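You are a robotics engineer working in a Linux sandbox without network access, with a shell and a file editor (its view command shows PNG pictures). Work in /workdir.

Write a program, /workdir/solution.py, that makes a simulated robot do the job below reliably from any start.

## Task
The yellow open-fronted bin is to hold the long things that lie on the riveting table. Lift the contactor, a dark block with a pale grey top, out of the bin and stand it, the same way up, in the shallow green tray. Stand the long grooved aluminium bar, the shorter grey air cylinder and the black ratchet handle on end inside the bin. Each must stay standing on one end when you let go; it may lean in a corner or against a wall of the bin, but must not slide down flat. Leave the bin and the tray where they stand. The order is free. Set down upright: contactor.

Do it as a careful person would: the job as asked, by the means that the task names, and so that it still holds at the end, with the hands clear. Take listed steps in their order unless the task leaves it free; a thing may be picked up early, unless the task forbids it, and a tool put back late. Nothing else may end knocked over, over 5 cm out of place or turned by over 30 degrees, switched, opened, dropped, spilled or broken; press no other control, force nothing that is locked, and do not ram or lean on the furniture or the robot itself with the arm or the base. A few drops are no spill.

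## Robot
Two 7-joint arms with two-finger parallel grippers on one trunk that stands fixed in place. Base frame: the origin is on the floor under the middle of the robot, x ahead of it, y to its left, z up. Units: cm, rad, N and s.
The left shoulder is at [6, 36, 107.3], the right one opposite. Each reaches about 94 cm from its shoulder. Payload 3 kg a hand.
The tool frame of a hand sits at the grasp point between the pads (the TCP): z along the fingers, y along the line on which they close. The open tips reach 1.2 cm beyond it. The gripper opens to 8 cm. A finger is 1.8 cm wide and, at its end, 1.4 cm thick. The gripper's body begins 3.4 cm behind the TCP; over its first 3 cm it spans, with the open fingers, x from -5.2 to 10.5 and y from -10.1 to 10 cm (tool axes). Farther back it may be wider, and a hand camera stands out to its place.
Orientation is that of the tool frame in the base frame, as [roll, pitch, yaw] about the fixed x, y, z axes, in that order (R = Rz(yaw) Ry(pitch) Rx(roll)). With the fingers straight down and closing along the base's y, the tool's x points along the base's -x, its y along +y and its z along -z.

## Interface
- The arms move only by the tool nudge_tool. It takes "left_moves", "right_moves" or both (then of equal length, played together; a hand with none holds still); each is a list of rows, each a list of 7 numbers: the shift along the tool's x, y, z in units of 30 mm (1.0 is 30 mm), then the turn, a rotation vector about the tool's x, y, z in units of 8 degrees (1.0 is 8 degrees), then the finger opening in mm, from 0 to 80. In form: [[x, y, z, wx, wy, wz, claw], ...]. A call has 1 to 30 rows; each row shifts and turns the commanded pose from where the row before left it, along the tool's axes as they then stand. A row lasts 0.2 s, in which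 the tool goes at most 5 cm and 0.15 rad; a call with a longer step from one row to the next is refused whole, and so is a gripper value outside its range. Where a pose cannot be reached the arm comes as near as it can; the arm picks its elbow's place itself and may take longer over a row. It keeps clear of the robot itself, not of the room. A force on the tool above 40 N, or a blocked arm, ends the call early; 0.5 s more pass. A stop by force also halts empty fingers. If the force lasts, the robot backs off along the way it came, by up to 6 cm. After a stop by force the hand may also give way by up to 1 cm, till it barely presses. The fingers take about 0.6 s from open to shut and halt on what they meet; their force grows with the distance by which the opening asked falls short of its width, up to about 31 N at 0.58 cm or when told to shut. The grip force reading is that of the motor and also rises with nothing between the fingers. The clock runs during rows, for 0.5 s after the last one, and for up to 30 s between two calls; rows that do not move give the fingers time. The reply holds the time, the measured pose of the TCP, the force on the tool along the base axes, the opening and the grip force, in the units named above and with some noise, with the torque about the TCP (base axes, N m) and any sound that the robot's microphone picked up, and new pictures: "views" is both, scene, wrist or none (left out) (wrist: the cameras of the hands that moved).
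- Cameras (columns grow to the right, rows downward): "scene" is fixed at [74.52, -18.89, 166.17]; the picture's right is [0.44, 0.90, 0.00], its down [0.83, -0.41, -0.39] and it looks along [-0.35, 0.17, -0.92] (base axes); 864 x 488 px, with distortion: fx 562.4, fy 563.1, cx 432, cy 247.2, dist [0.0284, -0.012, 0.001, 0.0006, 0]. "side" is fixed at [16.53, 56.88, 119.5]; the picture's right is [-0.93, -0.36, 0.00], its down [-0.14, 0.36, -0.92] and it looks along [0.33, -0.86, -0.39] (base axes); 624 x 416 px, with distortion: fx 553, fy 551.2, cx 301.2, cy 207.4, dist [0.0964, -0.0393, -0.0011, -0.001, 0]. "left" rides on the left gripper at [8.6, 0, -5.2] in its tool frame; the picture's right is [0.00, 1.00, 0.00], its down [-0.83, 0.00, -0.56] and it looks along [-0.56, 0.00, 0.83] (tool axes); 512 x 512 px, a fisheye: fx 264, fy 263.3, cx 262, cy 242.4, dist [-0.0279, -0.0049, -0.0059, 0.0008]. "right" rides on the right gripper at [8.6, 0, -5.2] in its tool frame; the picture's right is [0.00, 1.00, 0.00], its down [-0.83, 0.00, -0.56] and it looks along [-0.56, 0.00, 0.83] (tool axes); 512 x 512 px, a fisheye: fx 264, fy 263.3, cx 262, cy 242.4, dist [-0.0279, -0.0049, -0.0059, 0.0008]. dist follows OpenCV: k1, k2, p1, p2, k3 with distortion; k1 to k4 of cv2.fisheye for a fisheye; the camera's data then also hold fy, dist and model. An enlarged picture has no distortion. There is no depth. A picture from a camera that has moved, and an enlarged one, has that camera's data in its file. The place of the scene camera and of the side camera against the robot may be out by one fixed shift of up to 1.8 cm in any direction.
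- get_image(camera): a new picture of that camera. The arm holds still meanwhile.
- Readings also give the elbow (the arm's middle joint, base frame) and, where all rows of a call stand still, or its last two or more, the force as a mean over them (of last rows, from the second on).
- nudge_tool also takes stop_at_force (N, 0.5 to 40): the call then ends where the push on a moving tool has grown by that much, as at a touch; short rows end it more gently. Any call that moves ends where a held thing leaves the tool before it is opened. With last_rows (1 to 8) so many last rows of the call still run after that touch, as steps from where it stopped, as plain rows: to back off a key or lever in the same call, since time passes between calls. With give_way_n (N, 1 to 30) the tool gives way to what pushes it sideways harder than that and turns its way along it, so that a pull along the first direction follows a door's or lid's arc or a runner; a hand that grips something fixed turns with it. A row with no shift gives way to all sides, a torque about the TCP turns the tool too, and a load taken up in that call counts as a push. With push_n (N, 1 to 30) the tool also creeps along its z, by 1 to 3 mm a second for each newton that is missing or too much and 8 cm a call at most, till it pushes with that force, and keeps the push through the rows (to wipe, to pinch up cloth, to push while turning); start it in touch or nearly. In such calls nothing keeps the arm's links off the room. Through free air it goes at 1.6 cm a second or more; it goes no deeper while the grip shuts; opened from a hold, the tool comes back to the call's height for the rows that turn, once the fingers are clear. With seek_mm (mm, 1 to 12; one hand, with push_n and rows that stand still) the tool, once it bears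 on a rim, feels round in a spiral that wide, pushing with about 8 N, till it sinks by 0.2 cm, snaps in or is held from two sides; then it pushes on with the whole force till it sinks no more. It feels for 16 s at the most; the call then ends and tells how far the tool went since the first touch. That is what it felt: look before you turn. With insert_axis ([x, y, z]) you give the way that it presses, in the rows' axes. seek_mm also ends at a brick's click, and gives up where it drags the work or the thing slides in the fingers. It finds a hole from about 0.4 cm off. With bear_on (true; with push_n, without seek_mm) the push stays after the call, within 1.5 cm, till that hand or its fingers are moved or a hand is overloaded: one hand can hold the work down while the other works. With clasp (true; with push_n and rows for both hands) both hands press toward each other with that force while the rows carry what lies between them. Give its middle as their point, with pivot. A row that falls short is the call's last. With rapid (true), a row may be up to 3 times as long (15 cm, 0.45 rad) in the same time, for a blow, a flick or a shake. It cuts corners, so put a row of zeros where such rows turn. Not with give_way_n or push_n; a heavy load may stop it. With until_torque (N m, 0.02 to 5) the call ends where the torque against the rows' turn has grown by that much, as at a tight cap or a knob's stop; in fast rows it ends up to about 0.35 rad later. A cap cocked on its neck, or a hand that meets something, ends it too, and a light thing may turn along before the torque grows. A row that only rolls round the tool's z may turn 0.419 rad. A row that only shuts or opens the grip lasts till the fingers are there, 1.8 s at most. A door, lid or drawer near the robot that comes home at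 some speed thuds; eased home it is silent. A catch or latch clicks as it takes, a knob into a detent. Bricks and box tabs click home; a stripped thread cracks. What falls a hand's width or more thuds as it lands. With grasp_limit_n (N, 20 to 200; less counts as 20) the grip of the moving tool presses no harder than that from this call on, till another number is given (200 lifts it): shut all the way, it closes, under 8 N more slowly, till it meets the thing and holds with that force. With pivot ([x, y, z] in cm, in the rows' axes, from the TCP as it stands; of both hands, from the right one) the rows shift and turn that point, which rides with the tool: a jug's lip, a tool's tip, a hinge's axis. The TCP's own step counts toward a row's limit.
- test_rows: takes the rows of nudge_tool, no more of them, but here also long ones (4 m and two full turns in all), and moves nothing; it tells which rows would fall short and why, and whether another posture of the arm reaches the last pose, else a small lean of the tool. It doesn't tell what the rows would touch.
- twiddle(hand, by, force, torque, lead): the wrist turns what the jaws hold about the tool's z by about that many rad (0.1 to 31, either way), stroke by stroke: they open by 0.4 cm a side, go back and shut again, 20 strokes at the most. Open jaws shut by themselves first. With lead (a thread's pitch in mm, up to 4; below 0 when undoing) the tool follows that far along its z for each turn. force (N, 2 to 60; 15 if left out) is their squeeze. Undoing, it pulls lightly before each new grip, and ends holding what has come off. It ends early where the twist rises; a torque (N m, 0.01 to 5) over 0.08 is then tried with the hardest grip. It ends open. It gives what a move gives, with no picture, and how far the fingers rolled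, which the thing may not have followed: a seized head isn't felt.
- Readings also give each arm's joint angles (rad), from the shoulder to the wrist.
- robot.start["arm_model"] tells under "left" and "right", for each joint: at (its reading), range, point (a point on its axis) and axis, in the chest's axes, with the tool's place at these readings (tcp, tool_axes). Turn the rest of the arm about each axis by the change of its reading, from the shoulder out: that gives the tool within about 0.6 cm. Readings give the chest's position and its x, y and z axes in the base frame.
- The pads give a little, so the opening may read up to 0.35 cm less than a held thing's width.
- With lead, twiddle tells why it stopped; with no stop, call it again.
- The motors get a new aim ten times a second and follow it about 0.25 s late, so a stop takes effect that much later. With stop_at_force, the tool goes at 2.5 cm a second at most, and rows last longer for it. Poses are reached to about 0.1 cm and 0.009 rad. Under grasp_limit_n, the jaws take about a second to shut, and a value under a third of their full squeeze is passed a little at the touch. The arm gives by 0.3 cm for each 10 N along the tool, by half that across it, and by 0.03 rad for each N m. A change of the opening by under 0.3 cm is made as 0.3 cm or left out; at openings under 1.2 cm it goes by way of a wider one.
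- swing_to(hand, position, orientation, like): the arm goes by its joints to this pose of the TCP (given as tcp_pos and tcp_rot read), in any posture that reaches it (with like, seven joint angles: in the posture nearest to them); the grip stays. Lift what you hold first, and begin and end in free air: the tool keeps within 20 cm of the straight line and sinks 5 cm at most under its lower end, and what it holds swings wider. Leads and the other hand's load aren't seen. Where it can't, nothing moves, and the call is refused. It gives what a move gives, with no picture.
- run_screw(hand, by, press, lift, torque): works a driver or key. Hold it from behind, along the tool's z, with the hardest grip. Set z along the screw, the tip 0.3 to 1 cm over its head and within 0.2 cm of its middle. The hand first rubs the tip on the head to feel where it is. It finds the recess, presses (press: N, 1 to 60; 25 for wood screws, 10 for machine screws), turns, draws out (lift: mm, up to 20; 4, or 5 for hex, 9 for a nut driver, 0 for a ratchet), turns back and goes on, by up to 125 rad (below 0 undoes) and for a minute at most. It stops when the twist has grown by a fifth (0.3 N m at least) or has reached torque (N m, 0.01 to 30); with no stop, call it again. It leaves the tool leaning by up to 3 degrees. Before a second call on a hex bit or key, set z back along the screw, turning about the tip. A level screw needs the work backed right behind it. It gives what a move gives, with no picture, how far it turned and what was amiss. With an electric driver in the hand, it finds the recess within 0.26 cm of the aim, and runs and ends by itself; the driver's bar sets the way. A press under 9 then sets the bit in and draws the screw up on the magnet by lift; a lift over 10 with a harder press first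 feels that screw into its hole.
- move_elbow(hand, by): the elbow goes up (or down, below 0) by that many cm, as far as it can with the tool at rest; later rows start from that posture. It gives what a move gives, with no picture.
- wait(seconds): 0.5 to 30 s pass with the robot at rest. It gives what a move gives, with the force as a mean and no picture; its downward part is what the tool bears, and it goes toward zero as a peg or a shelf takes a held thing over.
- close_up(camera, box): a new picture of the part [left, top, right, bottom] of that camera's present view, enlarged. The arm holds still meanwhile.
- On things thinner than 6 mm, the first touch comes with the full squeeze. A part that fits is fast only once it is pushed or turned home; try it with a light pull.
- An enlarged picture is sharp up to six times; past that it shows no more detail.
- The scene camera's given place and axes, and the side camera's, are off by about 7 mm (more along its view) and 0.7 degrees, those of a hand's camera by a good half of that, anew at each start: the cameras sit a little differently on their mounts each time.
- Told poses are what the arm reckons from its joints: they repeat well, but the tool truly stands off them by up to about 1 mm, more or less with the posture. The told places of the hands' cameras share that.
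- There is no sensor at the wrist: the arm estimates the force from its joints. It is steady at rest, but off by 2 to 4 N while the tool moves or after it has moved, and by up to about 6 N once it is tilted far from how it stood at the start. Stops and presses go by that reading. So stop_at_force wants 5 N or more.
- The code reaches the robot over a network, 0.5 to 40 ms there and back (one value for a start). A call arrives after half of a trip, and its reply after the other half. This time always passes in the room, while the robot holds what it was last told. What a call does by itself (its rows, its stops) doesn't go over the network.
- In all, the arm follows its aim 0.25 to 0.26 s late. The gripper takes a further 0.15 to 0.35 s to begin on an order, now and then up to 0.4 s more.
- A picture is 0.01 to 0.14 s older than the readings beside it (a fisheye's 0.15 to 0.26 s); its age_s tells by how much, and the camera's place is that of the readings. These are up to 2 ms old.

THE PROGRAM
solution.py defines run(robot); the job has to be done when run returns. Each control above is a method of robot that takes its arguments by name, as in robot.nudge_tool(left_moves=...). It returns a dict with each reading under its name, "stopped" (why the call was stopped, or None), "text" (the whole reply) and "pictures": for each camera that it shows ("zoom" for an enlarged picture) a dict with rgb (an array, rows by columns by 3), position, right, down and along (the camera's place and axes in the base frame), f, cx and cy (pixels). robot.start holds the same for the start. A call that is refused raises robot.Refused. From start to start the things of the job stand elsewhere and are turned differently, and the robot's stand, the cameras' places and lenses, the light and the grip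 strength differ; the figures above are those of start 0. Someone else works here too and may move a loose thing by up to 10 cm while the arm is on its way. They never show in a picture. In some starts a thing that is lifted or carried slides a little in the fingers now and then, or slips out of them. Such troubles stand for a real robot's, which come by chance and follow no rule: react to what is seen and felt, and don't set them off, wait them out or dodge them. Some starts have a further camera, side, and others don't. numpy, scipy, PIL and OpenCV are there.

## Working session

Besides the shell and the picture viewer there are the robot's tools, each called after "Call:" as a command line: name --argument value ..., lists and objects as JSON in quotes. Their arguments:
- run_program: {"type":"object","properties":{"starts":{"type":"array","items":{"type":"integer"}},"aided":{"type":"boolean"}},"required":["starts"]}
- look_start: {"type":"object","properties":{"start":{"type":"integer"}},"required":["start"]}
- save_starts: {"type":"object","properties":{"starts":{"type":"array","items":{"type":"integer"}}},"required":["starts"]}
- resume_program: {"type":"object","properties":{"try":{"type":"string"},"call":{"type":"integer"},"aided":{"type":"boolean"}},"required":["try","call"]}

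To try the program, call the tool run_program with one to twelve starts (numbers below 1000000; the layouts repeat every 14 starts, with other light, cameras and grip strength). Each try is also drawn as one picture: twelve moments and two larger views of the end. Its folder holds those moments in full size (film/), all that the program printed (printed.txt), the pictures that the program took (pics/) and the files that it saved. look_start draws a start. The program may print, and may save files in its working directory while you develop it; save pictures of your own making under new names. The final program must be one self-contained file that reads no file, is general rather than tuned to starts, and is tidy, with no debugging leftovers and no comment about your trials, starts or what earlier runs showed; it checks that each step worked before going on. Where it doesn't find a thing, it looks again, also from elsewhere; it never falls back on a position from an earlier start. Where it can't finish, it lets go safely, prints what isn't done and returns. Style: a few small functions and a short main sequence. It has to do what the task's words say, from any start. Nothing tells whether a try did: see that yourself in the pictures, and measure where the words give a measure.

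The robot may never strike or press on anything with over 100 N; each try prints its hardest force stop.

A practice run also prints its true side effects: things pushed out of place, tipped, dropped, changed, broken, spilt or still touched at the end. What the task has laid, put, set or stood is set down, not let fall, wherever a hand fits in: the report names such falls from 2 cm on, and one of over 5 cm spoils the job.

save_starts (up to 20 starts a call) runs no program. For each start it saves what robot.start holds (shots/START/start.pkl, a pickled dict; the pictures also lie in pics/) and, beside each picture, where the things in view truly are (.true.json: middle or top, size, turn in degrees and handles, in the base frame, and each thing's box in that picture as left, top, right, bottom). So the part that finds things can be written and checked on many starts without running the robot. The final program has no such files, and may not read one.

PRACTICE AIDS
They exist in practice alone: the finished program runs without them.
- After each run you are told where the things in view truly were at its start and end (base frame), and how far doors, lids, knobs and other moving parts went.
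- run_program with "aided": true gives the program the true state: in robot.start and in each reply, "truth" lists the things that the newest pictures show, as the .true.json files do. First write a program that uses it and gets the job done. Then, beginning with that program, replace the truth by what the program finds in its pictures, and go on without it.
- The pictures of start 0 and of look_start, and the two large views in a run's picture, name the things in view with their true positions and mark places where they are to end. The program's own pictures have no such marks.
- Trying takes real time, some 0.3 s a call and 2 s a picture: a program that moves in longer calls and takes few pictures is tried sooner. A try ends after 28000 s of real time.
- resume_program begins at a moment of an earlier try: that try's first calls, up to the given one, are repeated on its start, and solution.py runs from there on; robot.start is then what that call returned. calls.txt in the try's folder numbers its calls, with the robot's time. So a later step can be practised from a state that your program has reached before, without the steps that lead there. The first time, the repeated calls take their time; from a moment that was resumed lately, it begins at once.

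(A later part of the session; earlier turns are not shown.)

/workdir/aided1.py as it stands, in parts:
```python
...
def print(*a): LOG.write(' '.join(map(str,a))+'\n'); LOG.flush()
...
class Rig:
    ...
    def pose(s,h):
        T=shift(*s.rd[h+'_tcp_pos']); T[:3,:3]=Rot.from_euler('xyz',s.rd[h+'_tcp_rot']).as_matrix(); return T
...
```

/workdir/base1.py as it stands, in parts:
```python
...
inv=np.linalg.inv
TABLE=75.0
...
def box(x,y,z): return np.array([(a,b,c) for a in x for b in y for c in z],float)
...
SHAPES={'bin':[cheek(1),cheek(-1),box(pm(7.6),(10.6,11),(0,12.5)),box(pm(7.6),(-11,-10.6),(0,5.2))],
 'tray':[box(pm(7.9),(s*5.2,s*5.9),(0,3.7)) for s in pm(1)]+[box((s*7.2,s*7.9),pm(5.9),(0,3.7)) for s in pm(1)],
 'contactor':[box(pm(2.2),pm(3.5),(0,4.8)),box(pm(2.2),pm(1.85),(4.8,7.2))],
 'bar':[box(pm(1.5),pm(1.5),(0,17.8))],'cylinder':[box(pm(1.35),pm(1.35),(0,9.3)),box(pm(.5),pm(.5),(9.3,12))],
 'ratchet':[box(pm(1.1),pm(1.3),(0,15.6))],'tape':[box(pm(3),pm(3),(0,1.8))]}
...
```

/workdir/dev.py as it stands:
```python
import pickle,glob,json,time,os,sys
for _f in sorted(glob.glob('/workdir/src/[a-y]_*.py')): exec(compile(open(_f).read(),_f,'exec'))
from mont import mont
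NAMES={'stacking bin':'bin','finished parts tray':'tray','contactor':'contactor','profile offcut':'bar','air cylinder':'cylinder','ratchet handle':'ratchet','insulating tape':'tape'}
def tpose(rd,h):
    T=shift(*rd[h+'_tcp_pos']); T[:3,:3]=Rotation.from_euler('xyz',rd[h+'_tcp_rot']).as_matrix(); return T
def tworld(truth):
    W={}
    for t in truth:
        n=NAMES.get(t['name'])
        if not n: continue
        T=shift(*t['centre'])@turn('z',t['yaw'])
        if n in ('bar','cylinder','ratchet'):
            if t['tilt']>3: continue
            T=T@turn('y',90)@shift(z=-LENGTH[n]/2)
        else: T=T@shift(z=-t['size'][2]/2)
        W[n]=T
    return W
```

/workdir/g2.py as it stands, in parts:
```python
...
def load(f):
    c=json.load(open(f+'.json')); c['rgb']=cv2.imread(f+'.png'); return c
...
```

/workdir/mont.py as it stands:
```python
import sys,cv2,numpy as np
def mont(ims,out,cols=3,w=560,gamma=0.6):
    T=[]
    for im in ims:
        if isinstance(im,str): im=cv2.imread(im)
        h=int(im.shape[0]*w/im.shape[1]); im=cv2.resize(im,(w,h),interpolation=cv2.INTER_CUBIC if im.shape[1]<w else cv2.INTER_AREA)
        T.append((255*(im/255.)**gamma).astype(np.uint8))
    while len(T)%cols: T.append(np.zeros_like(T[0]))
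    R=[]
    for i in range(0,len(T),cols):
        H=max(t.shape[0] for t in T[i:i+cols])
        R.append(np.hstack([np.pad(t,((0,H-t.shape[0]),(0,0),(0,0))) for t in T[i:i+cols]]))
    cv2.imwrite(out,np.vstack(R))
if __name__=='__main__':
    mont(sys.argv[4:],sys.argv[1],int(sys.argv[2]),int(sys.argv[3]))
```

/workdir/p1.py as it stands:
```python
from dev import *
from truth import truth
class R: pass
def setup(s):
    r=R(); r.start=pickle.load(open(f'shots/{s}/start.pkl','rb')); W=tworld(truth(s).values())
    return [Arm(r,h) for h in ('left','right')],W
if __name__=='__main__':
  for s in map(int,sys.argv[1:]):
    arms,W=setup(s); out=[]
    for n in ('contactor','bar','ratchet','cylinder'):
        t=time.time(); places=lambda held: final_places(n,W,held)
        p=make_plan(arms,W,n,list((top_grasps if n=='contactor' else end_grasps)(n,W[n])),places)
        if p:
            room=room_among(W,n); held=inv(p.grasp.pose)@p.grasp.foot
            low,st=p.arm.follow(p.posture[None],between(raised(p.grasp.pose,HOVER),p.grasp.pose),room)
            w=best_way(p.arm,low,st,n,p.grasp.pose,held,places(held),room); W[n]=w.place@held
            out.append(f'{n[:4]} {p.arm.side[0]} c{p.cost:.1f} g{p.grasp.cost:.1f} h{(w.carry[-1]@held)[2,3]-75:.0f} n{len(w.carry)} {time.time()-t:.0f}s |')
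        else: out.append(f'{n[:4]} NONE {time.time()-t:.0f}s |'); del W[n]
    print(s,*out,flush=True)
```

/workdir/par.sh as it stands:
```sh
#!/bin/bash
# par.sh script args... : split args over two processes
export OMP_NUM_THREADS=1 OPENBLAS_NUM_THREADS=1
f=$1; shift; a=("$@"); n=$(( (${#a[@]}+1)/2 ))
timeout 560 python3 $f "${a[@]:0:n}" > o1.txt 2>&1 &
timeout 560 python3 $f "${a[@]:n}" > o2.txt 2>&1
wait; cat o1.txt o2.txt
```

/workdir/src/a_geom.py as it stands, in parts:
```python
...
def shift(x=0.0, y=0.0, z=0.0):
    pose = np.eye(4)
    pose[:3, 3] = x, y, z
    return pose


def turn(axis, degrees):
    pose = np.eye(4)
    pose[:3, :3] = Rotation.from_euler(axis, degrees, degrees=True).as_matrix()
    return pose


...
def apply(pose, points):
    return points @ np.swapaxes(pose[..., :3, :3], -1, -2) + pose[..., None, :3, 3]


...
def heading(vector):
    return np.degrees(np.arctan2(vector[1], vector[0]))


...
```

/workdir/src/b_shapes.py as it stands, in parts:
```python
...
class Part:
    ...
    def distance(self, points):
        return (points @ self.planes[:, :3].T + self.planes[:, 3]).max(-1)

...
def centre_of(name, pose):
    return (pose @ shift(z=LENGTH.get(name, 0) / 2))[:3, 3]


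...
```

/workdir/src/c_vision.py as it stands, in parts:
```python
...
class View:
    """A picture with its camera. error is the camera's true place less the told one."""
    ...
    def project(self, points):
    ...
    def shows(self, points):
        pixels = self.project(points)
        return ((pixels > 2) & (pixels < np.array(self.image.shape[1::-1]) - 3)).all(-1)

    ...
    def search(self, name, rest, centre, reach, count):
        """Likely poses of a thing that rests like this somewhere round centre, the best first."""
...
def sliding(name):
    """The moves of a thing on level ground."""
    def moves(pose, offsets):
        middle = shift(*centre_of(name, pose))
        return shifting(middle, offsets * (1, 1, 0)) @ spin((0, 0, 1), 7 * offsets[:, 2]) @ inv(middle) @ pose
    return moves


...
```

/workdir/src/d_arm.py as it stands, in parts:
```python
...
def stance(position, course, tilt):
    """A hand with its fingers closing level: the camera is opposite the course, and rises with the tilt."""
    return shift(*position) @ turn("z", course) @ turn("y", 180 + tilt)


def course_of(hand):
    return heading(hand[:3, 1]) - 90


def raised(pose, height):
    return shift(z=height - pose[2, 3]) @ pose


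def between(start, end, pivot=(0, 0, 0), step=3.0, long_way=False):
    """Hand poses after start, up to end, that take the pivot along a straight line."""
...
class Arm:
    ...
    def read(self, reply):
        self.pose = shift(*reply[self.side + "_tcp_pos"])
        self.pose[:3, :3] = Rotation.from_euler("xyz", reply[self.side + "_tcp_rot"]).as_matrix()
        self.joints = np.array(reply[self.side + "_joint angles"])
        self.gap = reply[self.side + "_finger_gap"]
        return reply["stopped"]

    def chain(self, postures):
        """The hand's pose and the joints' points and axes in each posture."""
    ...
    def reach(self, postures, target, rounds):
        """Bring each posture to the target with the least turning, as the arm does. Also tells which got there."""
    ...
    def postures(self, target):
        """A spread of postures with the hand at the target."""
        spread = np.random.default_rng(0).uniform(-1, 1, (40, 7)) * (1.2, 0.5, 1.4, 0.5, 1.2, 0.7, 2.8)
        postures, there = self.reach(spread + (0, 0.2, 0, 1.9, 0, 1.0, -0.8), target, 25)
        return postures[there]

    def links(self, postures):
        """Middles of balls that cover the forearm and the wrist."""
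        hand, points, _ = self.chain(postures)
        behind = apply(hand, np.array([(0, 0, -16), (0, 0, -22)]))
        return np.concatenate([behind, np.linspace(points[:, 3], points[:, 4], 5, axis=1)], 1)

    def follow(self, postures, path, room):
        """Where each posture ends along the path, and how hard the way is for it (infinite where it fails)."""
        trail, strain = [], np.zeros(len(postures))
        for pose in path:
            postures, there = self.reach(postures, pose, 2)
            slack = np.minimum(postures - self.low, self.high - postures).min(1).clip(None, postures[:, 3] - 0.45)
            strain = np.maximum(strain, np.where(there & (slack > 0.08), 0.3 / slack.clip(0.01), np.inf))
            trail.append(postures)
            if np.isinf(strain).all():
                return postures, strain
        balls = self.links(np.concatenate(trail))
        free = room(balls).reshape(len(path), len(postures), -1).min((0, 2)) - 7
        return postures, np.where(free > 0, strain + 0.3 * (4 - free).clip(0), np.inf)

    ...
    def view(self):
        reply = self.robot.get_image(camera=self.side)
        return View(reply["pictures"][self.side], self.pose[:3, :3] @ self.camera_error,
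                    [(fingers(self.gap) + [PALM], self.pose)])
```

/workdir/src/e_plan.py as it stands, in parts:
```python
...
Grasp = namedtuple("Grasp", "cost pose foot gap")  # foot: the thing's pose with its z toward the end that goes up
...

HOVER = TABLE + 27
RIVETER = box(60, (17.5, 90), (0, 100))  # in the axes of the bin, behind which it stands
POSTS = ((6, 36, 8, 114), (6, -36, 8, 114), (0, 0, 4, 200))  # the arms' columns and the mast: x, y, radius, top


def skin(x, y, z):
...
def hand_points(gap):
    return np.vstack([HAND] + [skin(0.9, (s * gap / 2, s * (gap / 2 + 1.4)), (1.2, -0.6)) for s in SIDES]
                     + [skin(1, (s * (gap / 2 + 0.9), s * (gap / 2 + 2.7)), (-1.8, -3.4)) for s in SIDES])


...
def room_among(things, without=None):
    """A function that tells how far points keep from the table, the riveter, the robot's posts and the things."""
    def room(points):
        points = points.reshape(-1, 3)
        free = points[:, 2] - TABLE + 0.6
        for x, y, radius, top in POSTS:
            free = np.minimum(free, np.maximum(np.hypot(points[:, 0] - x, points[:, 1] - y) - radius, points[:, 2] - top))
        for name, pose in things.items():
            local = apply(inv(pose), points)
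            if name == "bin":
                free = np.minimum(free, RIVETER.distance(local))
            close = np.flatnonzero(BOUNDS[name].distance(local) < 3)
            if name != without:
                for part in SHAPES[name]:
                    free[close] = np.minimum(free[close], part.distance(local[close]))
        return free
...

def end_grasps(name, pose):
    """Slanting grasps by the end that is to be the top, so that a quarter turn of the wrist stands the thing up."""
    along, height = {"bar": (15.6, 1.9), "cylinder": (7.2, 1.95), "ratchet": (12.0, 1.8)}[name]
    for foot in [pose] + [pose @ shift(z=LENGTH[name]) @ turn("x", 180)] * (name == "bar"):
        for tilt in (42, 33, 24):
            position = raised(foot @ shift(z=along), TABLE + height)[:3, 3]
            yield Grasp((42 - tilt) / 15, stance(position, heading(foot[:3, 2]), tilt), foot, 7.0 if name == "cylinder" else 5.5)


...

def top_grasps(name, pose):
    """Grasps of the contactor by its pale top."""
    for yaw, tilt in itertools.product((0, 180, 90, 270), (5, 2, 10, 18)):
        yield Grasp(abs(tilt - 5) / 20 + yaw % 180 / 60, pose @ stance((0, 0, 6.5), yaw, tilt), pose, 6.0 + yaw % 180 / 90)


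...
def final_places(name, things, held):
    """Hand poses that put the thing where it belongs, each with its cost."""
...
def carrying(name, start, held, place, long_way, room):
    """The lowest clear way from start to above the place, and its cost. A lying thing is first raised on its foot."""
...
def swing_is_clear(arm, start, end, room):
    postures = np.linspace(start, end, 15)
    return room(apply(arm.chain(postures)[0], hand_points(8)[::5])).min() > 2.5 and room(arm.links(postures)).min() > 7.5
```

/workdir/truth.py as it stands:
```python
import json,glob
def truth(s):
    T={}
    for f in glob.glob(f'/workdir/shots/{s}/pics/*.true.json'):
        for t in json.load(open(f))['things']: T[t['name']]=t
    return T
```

```bash
cd /workdir && cat > p2.py <<'EOF'
from p1 import *
def why(room_things,n,pts):
    o={}
    for m in room_things:
        if m!=n:
            loc=apply(inv(room_things[m]),pts.reshape(-1,3)); o[m]=min(p.distance(loc).min() for p in SHAPES[m])
    o['riv']=RIVETER.distance(apply(inv(room_things['bin']),pts.reshape(-1,3))).min(); o['rest']=room_among({})(pts).min()
    k=min(o,key=o.get); return f'{k}{o[k]:.1f}'
def diag(s,n,gs=None):
    arms,W=setup(s)
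    if n!='contactor': W.pop('contactor')
    room=room_among(W,n)
    print('==',s,n,centre_of(n,W[n]).round(),round(heading(W[n][:3,2])))
    for g in list((top_grasps if n=='contactor' else end_grasps)(n,W[n]))[:8 if n=='contactor' else 6:4 if n=='contactor' else 1]:
        hover=raised(g.pose,HOVER); path=between(hover,g.pose); pts=apply(path,hand_points(g.gap)); o=[f'g{g.cost:.1f} c{course_of(g.pose):.0f}',why(W,n,pts)]
        if room(pts).min()>.35:
          held=inv(g.pose)@g.foot; pl=final_places(n,W,held); ok=[p for c,p in pl if room(apply(p,hand_points(RELEASE[n]))).min()>.35]
          o.append(f'places {len(ok)}/{len(pl)}')
          for arm in arms:
            Q=arm.postures(hover); a=len(Q); Q2=Q[[swing_is_clear(arm,arm.home,q,room_among(W)) for q in Q]]
            o.append(f'| {arm.side[0]} ik{a} sw{len(Q2)}')
            if a and not len(Q2):
                q=np.linspace(arm.home,Q[0],15); o.append(why(W,None,apply(arm.chain(q)[0],HAND))+'/'+why(W,None,arm.links(q)))
            if len(Q2):
                low,st=arm.follow(Q2,path,room); o.append(f'down{np.isfinite(st).sum()} '+why(W,n,arm.links(low[:1])))
                o.append(f'placeik {sum(len(arm.postures(p))>0 for p in ok[:12])}')
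        print('  ',*o)
if __name__=='__main__':
  for a in sys.argv[1:]:
    s,n=a.split(':'); diag(int(s),[m for m in LENGTH if m.startswith(n)][0])
EOF
./par.sh p2.py 2:co 5:co 8:co 13:co 4:b 9:b 2:r 3:r 7:r 8:r 12:r 4:cy 9:cy 11:cy 12:cy
```

```text
== 2 contactor [66. 10. 79.] 0
   g0.0 c-135 bin0.6 places 0/36 | l ik35 sw35 down35 bin10.4 placeik 0 | r ik20 sw0 riv-17.1/riv-5.0
   g0.0 c45 bin0.6 places 0/36 | l ik26 sw26 down26 bin10.4 placeik 0 | r ik33 sw0 riv-17.7/riv-9.3
== 5 contactor [71. 10. 79.] 0
   g0.0 c-135 bin0.6 places 0/36 | l ik35 sw35 down35 bin10.4 placeik 0 | r ik20 sw0 riv-14.8/riv-2.7
   g0.0 c45 bin0.6 places 0/36 | l ik26 sw26 down26 bin10.4 placeik 0 | r ik0 sw0
== 8 contactor [80. 12. 79.] 0
   g0.0 c-135 bin0.6 places 0/36 | l ik35 sw35 down35 bin10.4 placeik 0 | r ik0 sw0
   g0.0 c45 bin0.6 places 0/36 | l ik26 sw26 down26 bin10.4 placeik 0 | r ik0 sw0
== 13 contactor [72. 14. 79.] 0
   g0.0 c-90 bin0.6 places 29/36 | l ik37 sw37 down37 bin10.4 placeik 0 | r ik0 sw0
   g0.0 c-270 bin0.6 places 29/36 | l ik22 sw22 down13 bin10.4 placeik 0 | r ik0 sw0
== 4 bar [60.  8. 76.] 130
   g0.0 c-230 rest1.0 places 10/14 | l ik31 sw31 down12 rest14.4 placeik 9 | r ik35 sw0 riv-9.2/riv0.3
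   g0.6 c-230 rest1.0 places 10/14 | l ik26 sw26 down11 bin13.1 placeik 9 | r ik36 sw0 riv-9.4/riv0.1
   g1.2 c-230 rest1.0 places 8/14 | l ik4 sw4 down1 bin11.4 placeik 7 | r ik37 sw0 riv-11.3/riv-1.0
   g0.0 c-50 bin-0.3
   g0.6 c-50 bin-0.3
   g1.2 c-50 bin-0.3
== 9 bar [67. 21. 76.] -140
   g0.0 c-140 bin-0.0
   g0.6 c-140 bin-0.1
   g1.2 c-140 bin-0.1
   g0.0 c40 bin0.2
   g0.6 c40 bin-0.2
   g1.2 c40 bin-0.2
== 2 ratchet [37. -1. 76.] 32
   g0.0 c32 rest0.9 places 5/14 | l ik28 sw27 down27 bin5.7 placeik 5 | r ik34 sw0 riv-9.2/riv-3.4
   g0.6 c32 rest0.9 places 0/14 | l ik28 sw26 down26 bin7.8 placeik 0 | r ik34 sw0 riv-8.6/riv-2.7
   g1.2 c32 rest0.9 places 0/14 | l ik27 sw26 down24 bin9.4 placeik 0 | r ik34 sw0 riv-7.9/riv-1.9
== 3 ratchet [ 68. -12.  76.] -127
   g0.0 c-127 rest0.9 places 5/14 | l ik35 sw0 riv-10.6/riv2.2 | r ik29 sw29 down16 cylinder12.1 placeik 5
   g0.6 c-127 rest0.9 places 0/14 | l ik36 sw0 riv-10.5/riv2.0 | r ik25 sw25 down12 cylinder12.5 placeik 0
   g1.2 c-127 rest0.9 places 0/14 | l ik38 sw0 riv-13.4/riv-1.8 | r ik10 sw10 down3 cylinder13.7 placeik 0
== 7 ratchet [41. -0. 76.] 111
   g0.0 c-249 bar0.1
   g0.6 c-249 bar0.6 places 0/14 | l ik30 sw29 down12 bar12.2 placeik 0 | r ik37 sw0 riv-6.0/riv1.9
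   g1.2 c-249 bar0.8 places 0/14 | l ik19 sw18 down4 bar13.4 placeik 0 | r ik37 sw0 riv-5.9/riv2.0
== 8 ratchet [64.  3. 76.] -117
   g0.0 c-117 rest0.9 places 5/14 | l ik37 sw36 down36 tray10.0 placeik 4 | r ik33 sw0 riv-3.0/riv4.3
   g0.6 c-117 rest0.9 places 0/14 | l ik37 sw36 down36 tray11.6 placeik 0 | r ik22 sw0 riv-3.2/riv4.5
   g1.2 c-117 rest0.9 places 0/14 | l ik37 sw37 down37 tray12.8 placeik 0 | r ik12 sw0 riv-6.3/riv4.4
== 12 ratchet [44.  2. 76.] 157
   g0.0 c-203 cylinder0.4 places 5/14 | l ik29 sw28 down7 rest3.4 placeik 5 | r ik32 sw0 riv-4.8/riv4.0
   g0.6 c-203 rest0.9 places 0/14 | l ik24 sw23 down6 rest8.4 placeik 0 | r ik32 sw0 riv-4.9/riv3.9
   g1.2 c-203 rest0.9 places 0/14 | l ik22 sw21 down6 bar13.4 placeik 0 | r ik31 sw0 riv-5.0/riv3.7
== 4 cylinder [41. -9. 76.] 130
   g0.0 c-230 rest1.1 places 1/7 | l ik28 sw28 down0 ratchet10.0 placeik 1 | r ik34 sw0 riv-2.4/riv5.4
   g0.6 c-230 rest1.1 places 1/7 | l ik21 sw21 down0 ratchet13.2 placeik 1 | r ik35 sw0 riv-2.7/riv5.4
   g1.2 c-230 rest1.1 places 1/7 | l ik21 sw21 down13 ratchet14.8 placeik 1 | r ik36 sw0 riv-3.3/riv4.8
== 9 cylinder [ 44. -20.  76.] 22
   g0.0 c22 tray0.3
   g0.6 c22 tray0.6 places 0/7 | l ik29 sw28 down28 tray11.7 placeik 0 | r ik33 sw0 riv-1.1/riv4.8
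   g1.2 c22 tray0.8 places 0/7 | l ik29 sw28 down28 tray12.9 placeik 0 | r ik33 sw2 down2 tray12.9 placeik 0
== 11 cylinder [ 36. -24.  76.] -45
   g0.0 c-45 ratchet-0.7
   g0.6 c-45 ratchet-0.8
   g1.2 c-45 ratchet-1.0
== 12 cylinder [34. -6. 76.] 143
   g0.0 c-217 ratchet1.0 places 1/7 | l ik27 sw27 down6 rest2.5 placeik 1 | r ik33 sw0 riv-2.0/riv4.9
   g0.6 c-217 rest1.1 places 0/7 | l ik22 sw22 down5 rest5.7 placeik 0 | r ik33 sw0 riv-2.0/riv5.3
   g1.2 c-217 rest1.1 places 0/7 | l ik21 sw21 down5 ratchet14.4 placeik 0 | r ik34 sw0 riv-2.1/riv5.6
```

```bash
cd /workdir && cat > p3.py <<'EOF'
from p1 import *
T=truth(0)
for n,t in T.items(): print(n,t['centre'],t['size'],t['yaw'])
for s in range(14):
    T=truth(s); W=tworld(T.values()); B=inv(W['bin'])
    print(s,W['bin'][:2,3].round(1),round(heading(W['bin'][:3,0])),*[f"{n[:7]} {apply(B,np.array(t['centre']))[0,:2].round(1)}" for n,t in T.items() if 'rivet' in n or 'tray' in n or 'valve' in n])
EOF
python3 p3.py; python3 mont.py v/a.png 2 864 shots/{9,11}/pics/*scene.png shots/{0,5}/pics/*side.png
```

```text
contactor [68.4, 0.5, 79.0] [4.4, 7.2, 7.2] -135.0Traceback (most recent call last):
  File "/workdir/p3.py", line 3, in <module>
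    for n,t in T.items(): print(n,t['centre'],t['size'],t['yaw'])
                                  ~^^^^^^^^^^
KeyError: 'centre'
```

View /workdir/v/a.png

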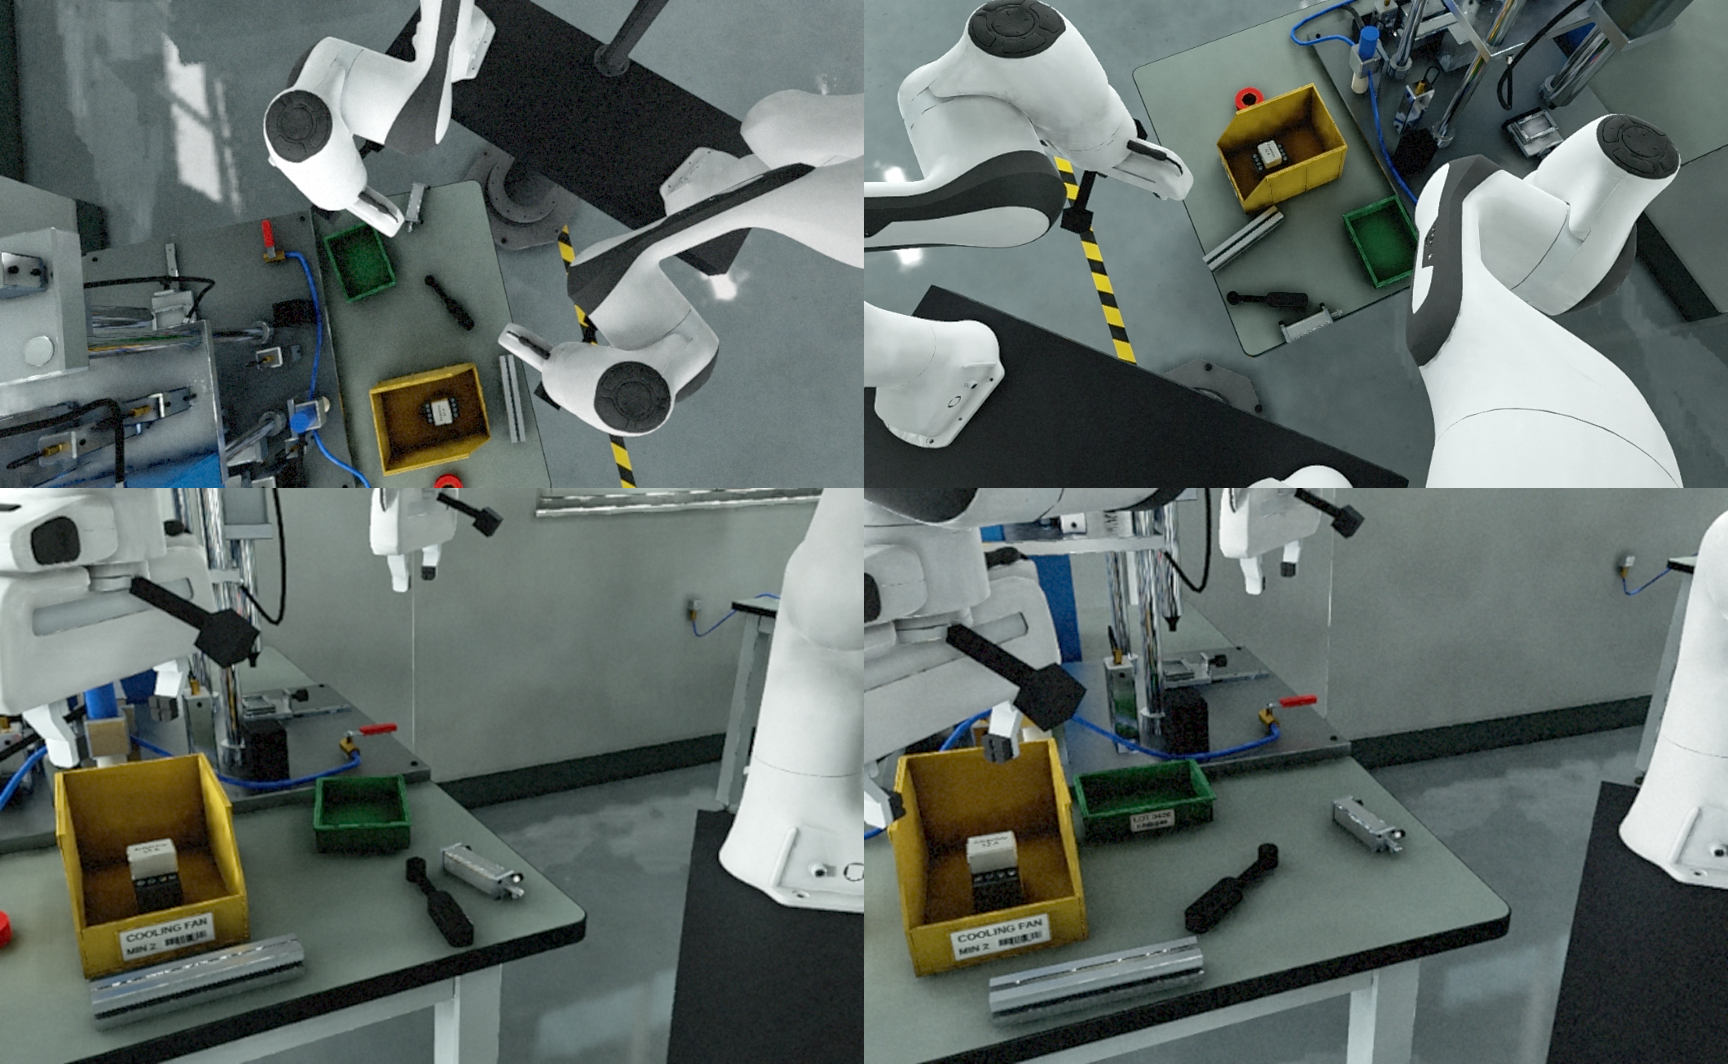

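```bash
cd /workdir && cat > p3.py <<'EOF'
from p1 import *
T=truth(0)
for n,t in T.items():
    if n not in NAMES: print({k:v for k,v in t.items() if 'box' not in k})
for s in range(14):
    T=truth(s); W=tworld(T.values()); B=inv(W['bin'])
    print(s,W['bin'][:2,3].round(1),round(heading(W['bin'][:3,0])),*[f"{n[:12]} {apply(B,np.array(t.get('centre',t.get('top',[0,0,0]))))[0,:2].round(1)} {round(t.get('yaw',0)-heading(W['bin'][:3,0]))%180}" for n,t in T.items() if 'rivet' in n or 'tray' in n or 'valve' in n])
EOF
python3 p3.py
```

```text
{'name': 'done tray', 'top': [57.3, -26.3, 75.3], 'size': [14.4, 10.4], 'yaw': -63.0}
{'name': 'bin', 'top': [69.8, -0.9, 75.4], 'size': [13.2, 12.0], 'yaw': -135.0}
{'name': 'spin riveter air valve', 'centre': [64.1, -46.2, 81.1], 'handles': [[63.5, -46.8, 81.1]], 'moves': 'turns', 'axis': [0.0, 0.0, 1.0], 'pivot': [67.2, -43.1, 80.9], 'now': 0.0, 'shut_open': [0.0, 90.0]}
{'name': 'spin riveter peening head', 'centre': [89.8, -53.0, 98.9], 'moves': 'slides', 'axis': [0.0, 0.0, -1.0], 'now': 0.0, 'shut_open': [0.0, 6.0]}
0 [69.8 -0.9] -135 done tray [26.8  9.1] 72 spin riveter [36.1 28. ] 135 finished par [26.8  9.1] 72 spin riveter [22.7 51. ] 135
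1 [76.4 12.8] -135 done tray [26.7  6.4] 172 finished par [26.7  6.4] 172 spin riveter [45.4 28. ] 135
2 [67.7  8.6] -135 done tray [21.8 11.7] 169 spin riveter [41.3 31.3] 135 finished par [21.8 11.7] 169 spin riveter [27.9 54.2] 135
3 [57.5 13.2] -45 done tray [18.2  8.6] 85 finished par [18.2  8.6] 85
4 [75.7 12.1] -135 done tray [28.6  8.1] 20 finished par [28.6  8.1] 20 spin riveter [44.4 28. ] 135
5 [72.2  8.6] -135 done tray [17.8 12.7] 179 spin riveter [44.5 28.1] 135 finished par [17.8 12.7] 179 spin riveter [31.1 51.1] 135 spin riveter [32.7 51. ] 135
6 [70.5  6.9] -135 done tray [29.1 10.1] 175 finished par [29.1 10.1] 175 spin riveter [37.1 28. ] 135 spin riveter [23.7 51. ] 135 spin riveter [25.3 51.1] 135
7 [68.5  4.9] -135 done tray [25.5  4.6] 2 finished par [25.5  4.6] 2 spin riveter [34.2 28. ] 135
8 [81.  10.3] -135 done tray [34.4  9.4] 25 finished par [34.4  9.4] 25 spin riveter [47. 28.] 135 spin riveter [33.6 51. ] 135
9 [78.9  8.2] -135 done tray [34.9  9.5] 10 finished par [34.9  9.5] 10 spin riveter [44. 28.] 135
10 [75.   4.2] -135 done tray [27.9  8.3] 157 finished par [27.9  8.3] 157 spin riveter [33.3 27.9] 135
11 [65.1 -5.6] -135 done tray [25.2 12.1] 178 spin riveter [29.4 28. ] 135 finished par [25.2 12.1] 178 spin riveter [16.1 51. ] 135
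12 [74.  10.3] -135 done tray [37.1 10.1] 161 finished par [37.1 10.1] 161 spin riveter [47. 28.] 135
13 [73.8 14. ] -90 done tray [21.1  6.8] 3 finished par [21.1  6.8] 3
```

```bash
cd /workdir && cat > p4.py <<'EOF'
from p1 import *
S={}
X,Y=np.meshgrid(np.arange(-75,20,.1),np.arange(45,10,-.1))
acc={z:[] for z in (2,8,14,20,28,40)}
for s in range(20):
    T=truth(s); W=tworld(T.values())
    if 'spin riveter air valve' not in T: continue
    V=View(pickle.load(open(f'shots/{s}/start.pkl','rb'))['pictures']['scene'])
    sc,p=max([V.fit(SHAPES['bin'],TINTS['bin'],p,sliding('bin'),.8) for p in V.search('bin',shift(z=75),W['bin'][:2,3],6,2)],key=lambda c:c[0])
    v=apply(inv(W['bin']),np.array(T['spin riveter air valve']['centre']))[0]
    F=p@shift(v[0],v[1]-28)
    for z in acc:
        P=apply(F,np.stack([X,Y,X*0+z],-1)); im=cv2.remap(V.image,V.project(P),None,cv2.INTER_LINEAR)
        im[~V.shows(P)]=np.nan; acc[z].append(im)
ims=[]
for z,a in acc.items():
    im=np.nan_to_num(np.nanmedian(a,0))[:,:,::-1]; im=np.ascontiguousarray(255*(im/255)**.55).astype(np.uint8)
    for y in range(15,45,5): cv2.line(im,(0,(45-y)*10),(950,(45-y)*10),(0,0,255),1); cv2.putText(im,str(y),(0,(45-y)*10),0,.5,(0,255,255))
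    for x in range(-70,20,10): cv2.putText(im,f'|{x}',((x+75)*10,345),0,.5,(0,255,255))
    cv2.putText(im,f'z={z}',(850,20),0,.7,(0,255,255),2); ims.append(im)
mont(ims,'v/a.png',2,950,1)
EOF
python3 p4.py 2>&1 | grep -v -i warn
```

```text
  im=np.nan_to_num(np.nanmedian(a,0))[:,:,::-1]; im=np.ascontiguousarray(255*(im/255)**.55).astype(np.uint8)
```

View /workdir/v/a.png

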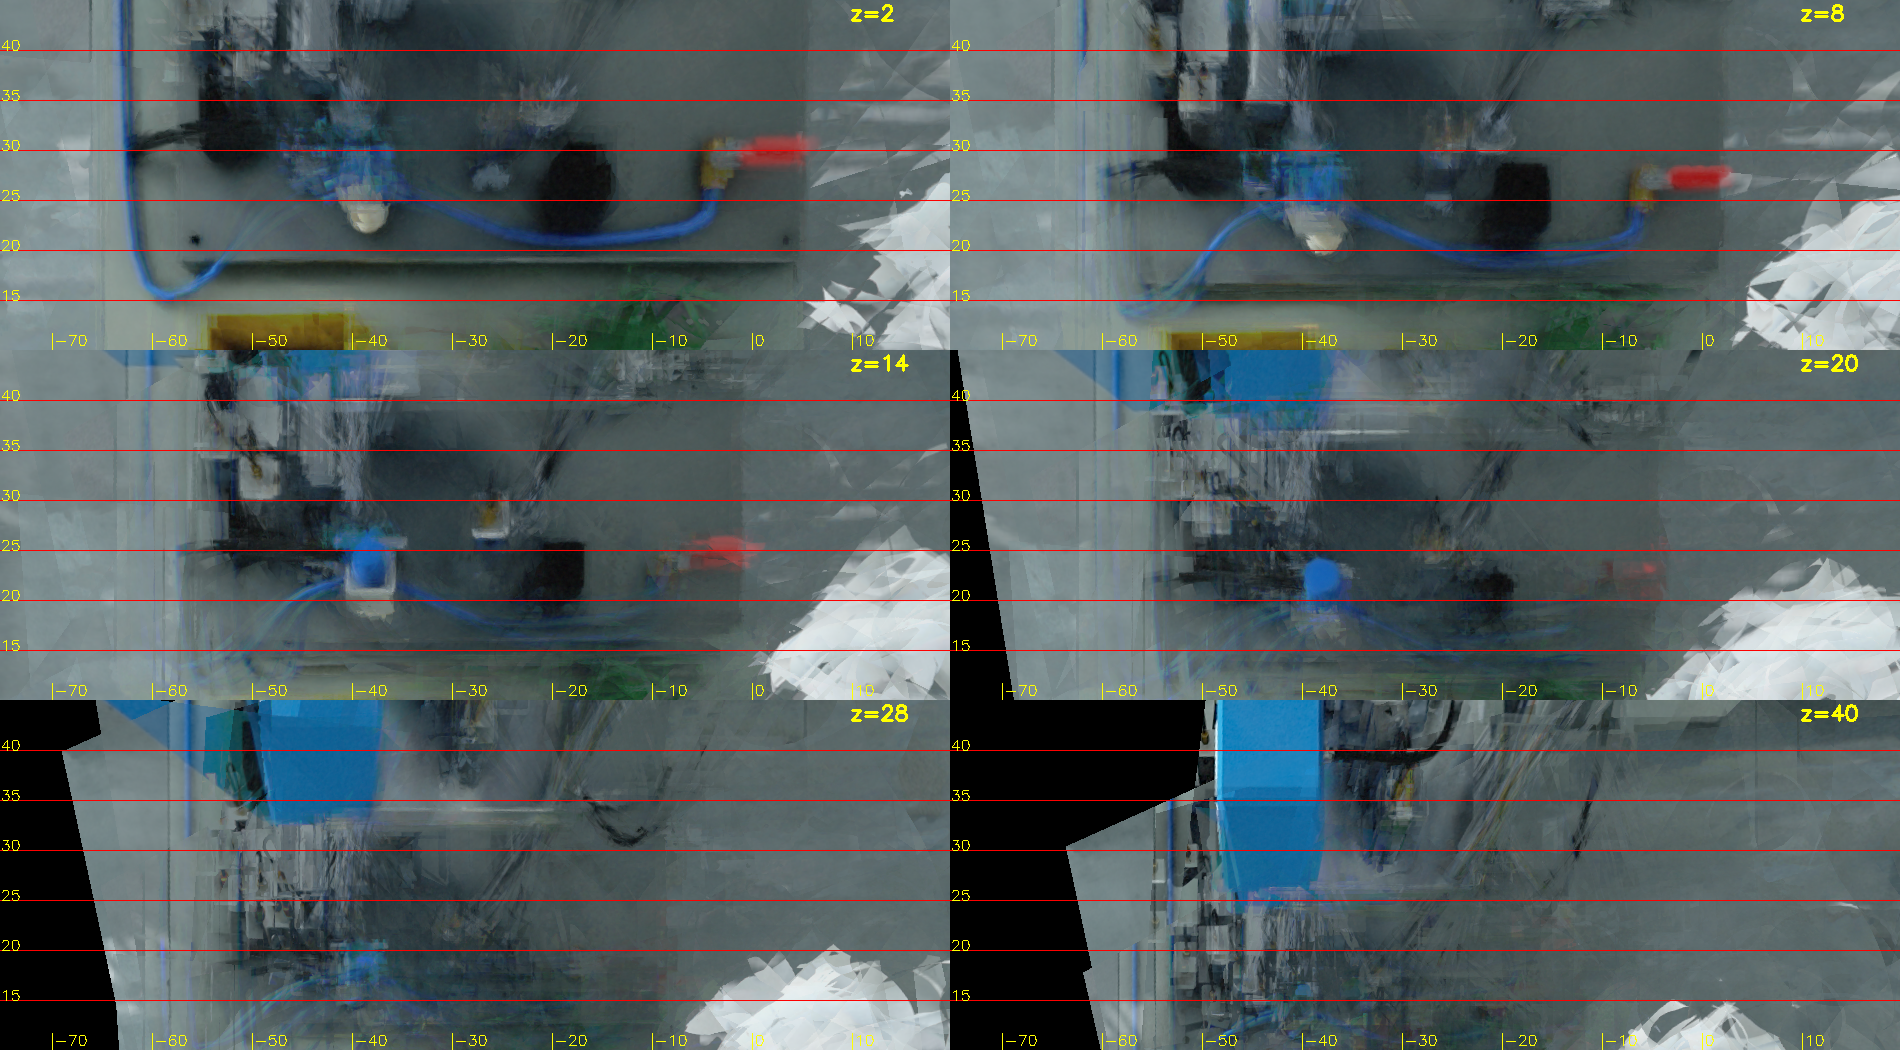

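```bash
cd /workdir && python3 - <<'EOF'
s=open('src/e_plan.py').read()
s=s.replace("""RIVETER = box(60, (17.5, 90), (0, 100))  # in the axes of the bin, behind which it stands
""","""# The riveter stands behind the bin. In the bin's axes: its base, its air regulator and its frame.
RIVETER = [box((-32, 56), (19, 90), (0, 10)), box((-15, 14), (19, 90), (0, 21)), box((-32, 56), (25, 90), (0, 100))]
""")
s=s.replace("free = np.minimum(free, RIVETER.distance(local))","free = np.min([free] + [part.distance(local) for part in RIVETER], 0)")
a=s.index("def end_grasps"); b=s.index("def top_grasps")
s=s[:a]+'''def side_grasps(cost, foot, along, course, tilt, gap):
    """A grasp of a lying thing, and two more with the hand off to a side: the closing fingers draw the thing over."""
    hand = stance(raised(foot @ shift(z=along), TABLE + 1.9)[:3, 3], course, tilt)
    yield Grasp(cost, hand, hand @ inv(hand) @ foot, gap)
    for aside in (-1.7, 1.7):
        yield Grasp(cost + 2, hand @ shift(y=aside), hand @ shift(y=aside) @ inv(hand) @ foot, gap + 2.5)


def end_grasps(name, pose):
    """Slanting grasps by the end that is to be the top, so that a quarter turn of the wrist stands the thing up."""
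    for foot in [pose] + [pose @ shift(z=LENGTH[name]) @ turn("x", 180)] * (name == "bar"):
        for cost, along, tilt in END_GRIPS[name]:
            yield from side_grasps(cost, foot, along, heading(foot[:3, 2]), tilt, RELEASE[name] + 0.3)


def middle_grasps(name, pose):
    """Grasps from above near the balance point, to lay a long thing down elsewhere."""
    balance = {"bar": 8.9, "cylinder": 4.7, "ratchet": 5.8}[name]
    for flip, tilt, off in itertools.product((0, 180), (0, -25, 25), (0, -2, 2)):
        yield from side_grasps(abs(tilt) / 40 + abs(off) / 2, pose, balance + off, heading(pose[:3, 2]) + flip, tilt, 5.5)


'''.replace("hand @ inv(hand) @ foot, gap)\n","foot, gap)\n")+s[b:]
s=s.replace("HOVER = TABLE + 27\n","""HOVER = TABLE + 27
END_GRIPS = {"bar": ((0, 15.6, 44), (0.6, 15.6, 33), (1, 16.3, 46), (1.2, 15.6, 22)),  # cost, distance from the foot, tilt
             "ratchet": ((0, 12.0, 46), (2, 14.4, 44), (2.5, 14.4, 33)),
             "cylinder": ((0, 7.2, 42), (0.6, 7.2, 33), (1.2, 7.2, 24))}
""")
open('src/e_plan.py','w').write(s)
s=open('p2.py').read()
s=s.replace("o['riv']=RIVETER.distance(apply(inv(room_things['bin']),pts.reshape(-1,3))).min()","o['riv']=min(p.distance(apply(inv(room_things['bin']),pts.reshape(-1,3))).min() for p in RIVETER)")
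s=s.replace("[:8 if n=='contactor' else 6:4 if n=='contactor' else 1]","[:8 if n=='contactor' else 99:4 if n=='contactor' else 3]")
s=s.replace("""                o.append(f'placeik {sum(len(arm.postures(p))>0 for p in ok[:12])}')""","""                able=np.isfinite(st); cs=[carrying(n,g.pose,held,p,lw,room) for p in ok[:6] for lw in (0,1)]
                o.append(f'placeik {sum(len(arm.postures(p))>0 for p in ok[:6])} carry {sum(c[1] is not None for c in cs)}')
                if able.any(): o.append('foll '+''.join(str(min(9,np.isfinite(arm.follow(low[able],c[1],room)[1]).sum())) for c in cs if c[1] is not None))""")
open('p2.py','w').write(s)
EOF
./par.sh p1.py $(seq 0 13);  ./par.sh p2.py 13:co 4:b 2:r 3:r
```

```text
0 cont l c2.3 g0.2 h18 n23 4s | bar l c2.6 g1.0 h18 n38 6s | ratc NONE 0s | cyli l c3.3 g0.0 h18 n46 4s |
1 cont l c2.3 g0.2 h18 n35 3s | bar l c2.3 g1.0 h10 n33 7s | ratc NONE 0s | cyli l c2.3 g0.0 h18 n35 4s |
2 cont l c2.2 g0.2 h18 n22 3s | bar l c2.8 g1.0 h18 n38 5s | ratc NONE 11s | cyli l c4.6 g0.6 h18 n47 3s |
3 cont l c2.6 g0.0 h18 n30 6s | bar r c1.6 g0.0 h18 n37 5s | ratc NONE 7s | cyli NONE 1s |
4 cont l c2.3 g0.2 h18 n23 5s | bar r c7.6 g2.0 h18 n38 38s | ratc l c9.2 g2.0 h18 n42 4s | cyli NONE 5s |
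5 cont l c3.2 g0.2 h18 n25 3s | bar l c1.9 g0.0 h10 n33 3s | ratc l c4.0 g0.0 h18 n31 4s | cyli NONE 6s |
6 cont l c2.1 g0.2 h18 n25 4s | bar l c1.7 g0.0 h10 n32 4s | ratc l c5.9 g2.0 h18 n39 2s | cyli l c3.8 g0.0 h18 n35 6s |
7 cont l c2.0 g0.2 h18 n19 3s | bar l c1.4 g0.0 h10 n33 6s | ratc NONE 8s | cyli r c4.2 g0.0 h18 n45 5s |
8 cont l c2.3 g0.2 h18 n26 2s | bar l c3.0 g1.0 h18 n38 6s | ratc l c5.1 g2.0 h18 n29 4s | cyli l c3.2 g0.0 h18 n39 4s |
9 cont l c2.4 g0.2 h18 n26 4s | bar l c5.5 g3.0 h18 n39 7s | ratc l c3.3 g0.0 h18 n33 3s | cyli NONE 5s |
10 cont l c2.1 g0.2 h18 n24 5s | bar NONE 24s | ratc NONE 0s | cyli NONE 0s |
11 cont NONE 14s | bar r c3.5 g0.0 h18 n48 15s | ratc r c6.0 g2.0 h18 n44 7s | cyli NONE 3s |
12 cont l c2.3 g0.0 h18 n28 3s | bar l c1.4 g0.0 h10 n32 5s | ratc r c9.4 g4.0 h18 n49 9s | cyli NONE 7s |
13 cont NONE 26s | bar NONE 18s | ratc r c3.4 g0.0 h18 n37 2s | cyli r c2.6 g0.0 h10 n27 3s |
== 13 contactor [72. 14. 79.] 0
   g0.0 c-90 bin0.6 places 35/36 | l ik37 sw37 down37 bin10.4 placeik 0 carry 12 foll 000000000000 | r ik0 sw0
   g0.0 c-270 bin0.6 places 35/36 | l ik22 sw22 down13 bin10.4 placeik 0 carry 12 foll 000000000000 | r ik0 sw0
== 4 bar [60.  8. 76.] 130
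   g0.0 c-230 rest1.0 places 10/14 | l ik33 sw33 down13 rest14.0 placeik 6 carry 12 foll 000000000000 | r ik35 sw1 down1 rest10.7 placeik 3 carry 12 foll 000000000000
   g0.6 c-230 rest1.0 places 10/14 | l ik26 sw26 down11 bin13.1 placeik 6 carry 12 foll 000000000000 | r ik36 sw1 down1 rest12.1 placeik 3 carry 12 foll 000000000000
   g1.0 c-230 rest1.0 places 14/14 | l ik33 sw33 down13 rest13.6 placeik 6 carry 12 foll 000000000000 | r ik35 sw0 riv-2.9/riv7.9
   g1.2 c-230 rest1.1 places 8/14 | l ik4 sw4 down0 rest16.3 placeik 6 carry 12 | r ik37 sw2 down2 bin11.6 placeik 3 carry 12 foll 000000100000
   g0.0 c-50 bin-0.3
   g0.6 c-50 bin-0.3
   g1.0 c-50 bin-0.3
   g1.2 c-50 bin-0.3
== 2 ratchet [37. -1. 76.] 32
   g0.0 c32 rest1.0 places 4/14 | l ik28 sw27 down27 bin5.5 placeik 4 carry 8 foll 00000000 | r ik33 sw0 riv-2.8/riv3.7
   g2.0 c32 bin0.4 places 12/14 | l ik28 sw27 down27 bin5.3 placeik 6 carry 12 foll 000000000000 | r ik33 sw0 riv-3.4/riv3.3
   g2.5 c32 rest1.0 places 10/14 | l ik28 sw28 down27 bin6.6 placeik 6 carry 12 foll 000000000000 | r ik34 sw0 riv-2.7/riv4.3
== 3 ratchet [ 68. -12.  76.] -127
   g0.0 c-127 rest1.0 places 5/14 | l ik35 sw0 riv-2.6/riv10.2 | r ik27 sw27 down17 cylinder12.9 placeik 5 carry 10 foll 0000000000
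   g2.0 c-127 rest1.0 places 12/14 | l ik0 sw0 | r ik26 sw26 down16 rest14.0 placeik 6 carry 12 foll 000000000000
   g2.5 c-127 rest1.0 places 10/14 | l ik35 sw0 riv-3.3/riv9.2 | r ik25 sw25 down17 cylinder12.6 placeik 6 carry 12 foll 000000000000
```

```bash
cd /workdir && sed -i 's/BOUNDS\[name\].distance(local) < 3)/BOUNDS[name].distance(local) < reach)/; s/    def room(points):/    def room(points, reach=3):/; s/room(arm.links(postures)).min()/room(arm.links(postures), 8).min()/' src/e_plan.py && sed -i 's/free = room(balls)/free = room(balls, 11)/' src/d_arm.py && cat > p5.py <<'EOF'
from p2 import *
def diag(s,n,side,gi=0):
    arms,W=setup(s); W.pop('contactor'); room=room_among(W,n); arm=arms[side=='r']
    g=list(end_grasps(n,W[n]))[gi]; hover=raised(g.pose,HOVER); held=inv(g.pose)@g.foot
    ok=[p for c,p in final_places(n,W,held) if room(apply(p,hand_points(RELEASE[n]))).min()>.35]
    Q=arm.postures(hover); low,st=arm.follow(Q,between(hover,g.pose),room); low=low[np.isfinite(st)]
    print('==',s,n,side,len(low),'course',course_of(g.pose).round(),g.pose[:3,3].round())
    for p in ok[:2]:
      for lw in (0,1):
        c,path=carrying(n,g.pose,held,p,lw,room); q=low.copy(); alive=np.ones(len(q),bool); last=None
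        for i,P in enumerate(path):
            q,there=arm.reach(q,P,2); sl=np.minimum(q-arm.low,arm.high-q); fr=room(arm.links(q),11).reshape(len(q),-1).min(1)-7
            new=alive&there&(sl.min(1)>.08)&(q[:,3]>.53)&(fr>0)
            if not new.any():
                k=np.flatnonzero(alive)[0]; print('  to',course_of(p).round(),lw,'dies',i,len(path),alive.sum(),P[:3,3].round(),'tilt',np.degrees(np.arcsin(P[2,0])).round(),q[k].round(2),there[k],fr[k].round(1)); break
            alive=new
        else: print('  ok',alive.sum())
for a in sys.argv[1:]:
    s,n,side=a.split(':'); diag(int(s),[m for m in LENGTH if m.startswith(n)][0],side)
EOF
./par.sh p5.py 4:b:l 2:r:l 3:r:r 10:b:l 13:b:l 5:cy:l 12:cy:l
```

```text
== 4 bar l 13 course -230.0 [55. 13. 77.]
  to -45.0 0 dies 3 48 1 [57. 12. 84.] tilt 19.0 [-0.19  0.82  0.84  1.78  2.3  -0.58  0.19] False 12.5
  to -45.0 1 dies 3 49 1 [57. 12. 84.] tilt 19.0 [-0.19  0.82  0.84  1.78  2.3  -0.58  0.19] False 12.5
  to -65.0 0 dies 3 46 1 [57. 12. 84.] tilt 19.0 [-0.19  0.82  0.84  1.78  2.3  -0.58  0.19] False 12.5
  to -65.0 1 dies 3 51 1 [57. 12. 84.] tilt 19.0 [-0.19  0.82  0.84  1.78  2.3  -0.58  0.19] False 12.5
== 2 ratchet l 0 course 32.0 [40.  2. 77.]
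Traceback (most recent call last):
  File "/workdir/p5.py", line 19, in <module>
    s,n,side=a.split(':'); diag(int(s),[m for m in LENGTH if m.startswith(n)][0],side)
                           ~~~~^^^^^^^^^^^^^^^^^^^^^^^^^^^^^^^^^^^^^^^^^^^^^^^^^^^^^^^
  File "/workdir/p5.py", line 12, in diag
    q,there=arm.reach(q,P,2); sl=np.minimum(q-arm.low,arm.high-q); fr=room(arm.links(q),11).reshape(len(q),-1).min(1)-7
                                                                      ~~~~~~~~~~~~~~~~~~~~~~~~~~~~~^^^^^^^^^^^
ValueError: cannot reshape array of size 0 into shape (0,newaxis)
== 13 bar l 34 course -73.0 [54. 12. 77.]
Traceback (most recent call last):
  File "/workdir/p5.py", line 19, in <module>
    s,n,side=a.split(':'); diag(int(s),[m for m in LENGTH if m.startswith(n)][0],side)
                           ~~~~^^^^^^^^^^^^^^^^^^^^^^^^^^^^^^^^^^^^^^^^^^^^^^^^^^^^^^^
  File "/workdir/p5.py", line 11, in diag
    for i,P in enumerate(path):
               ~~~~~~~~~^^^^^^
TypeError: 'NoneType' object is not iterable
```

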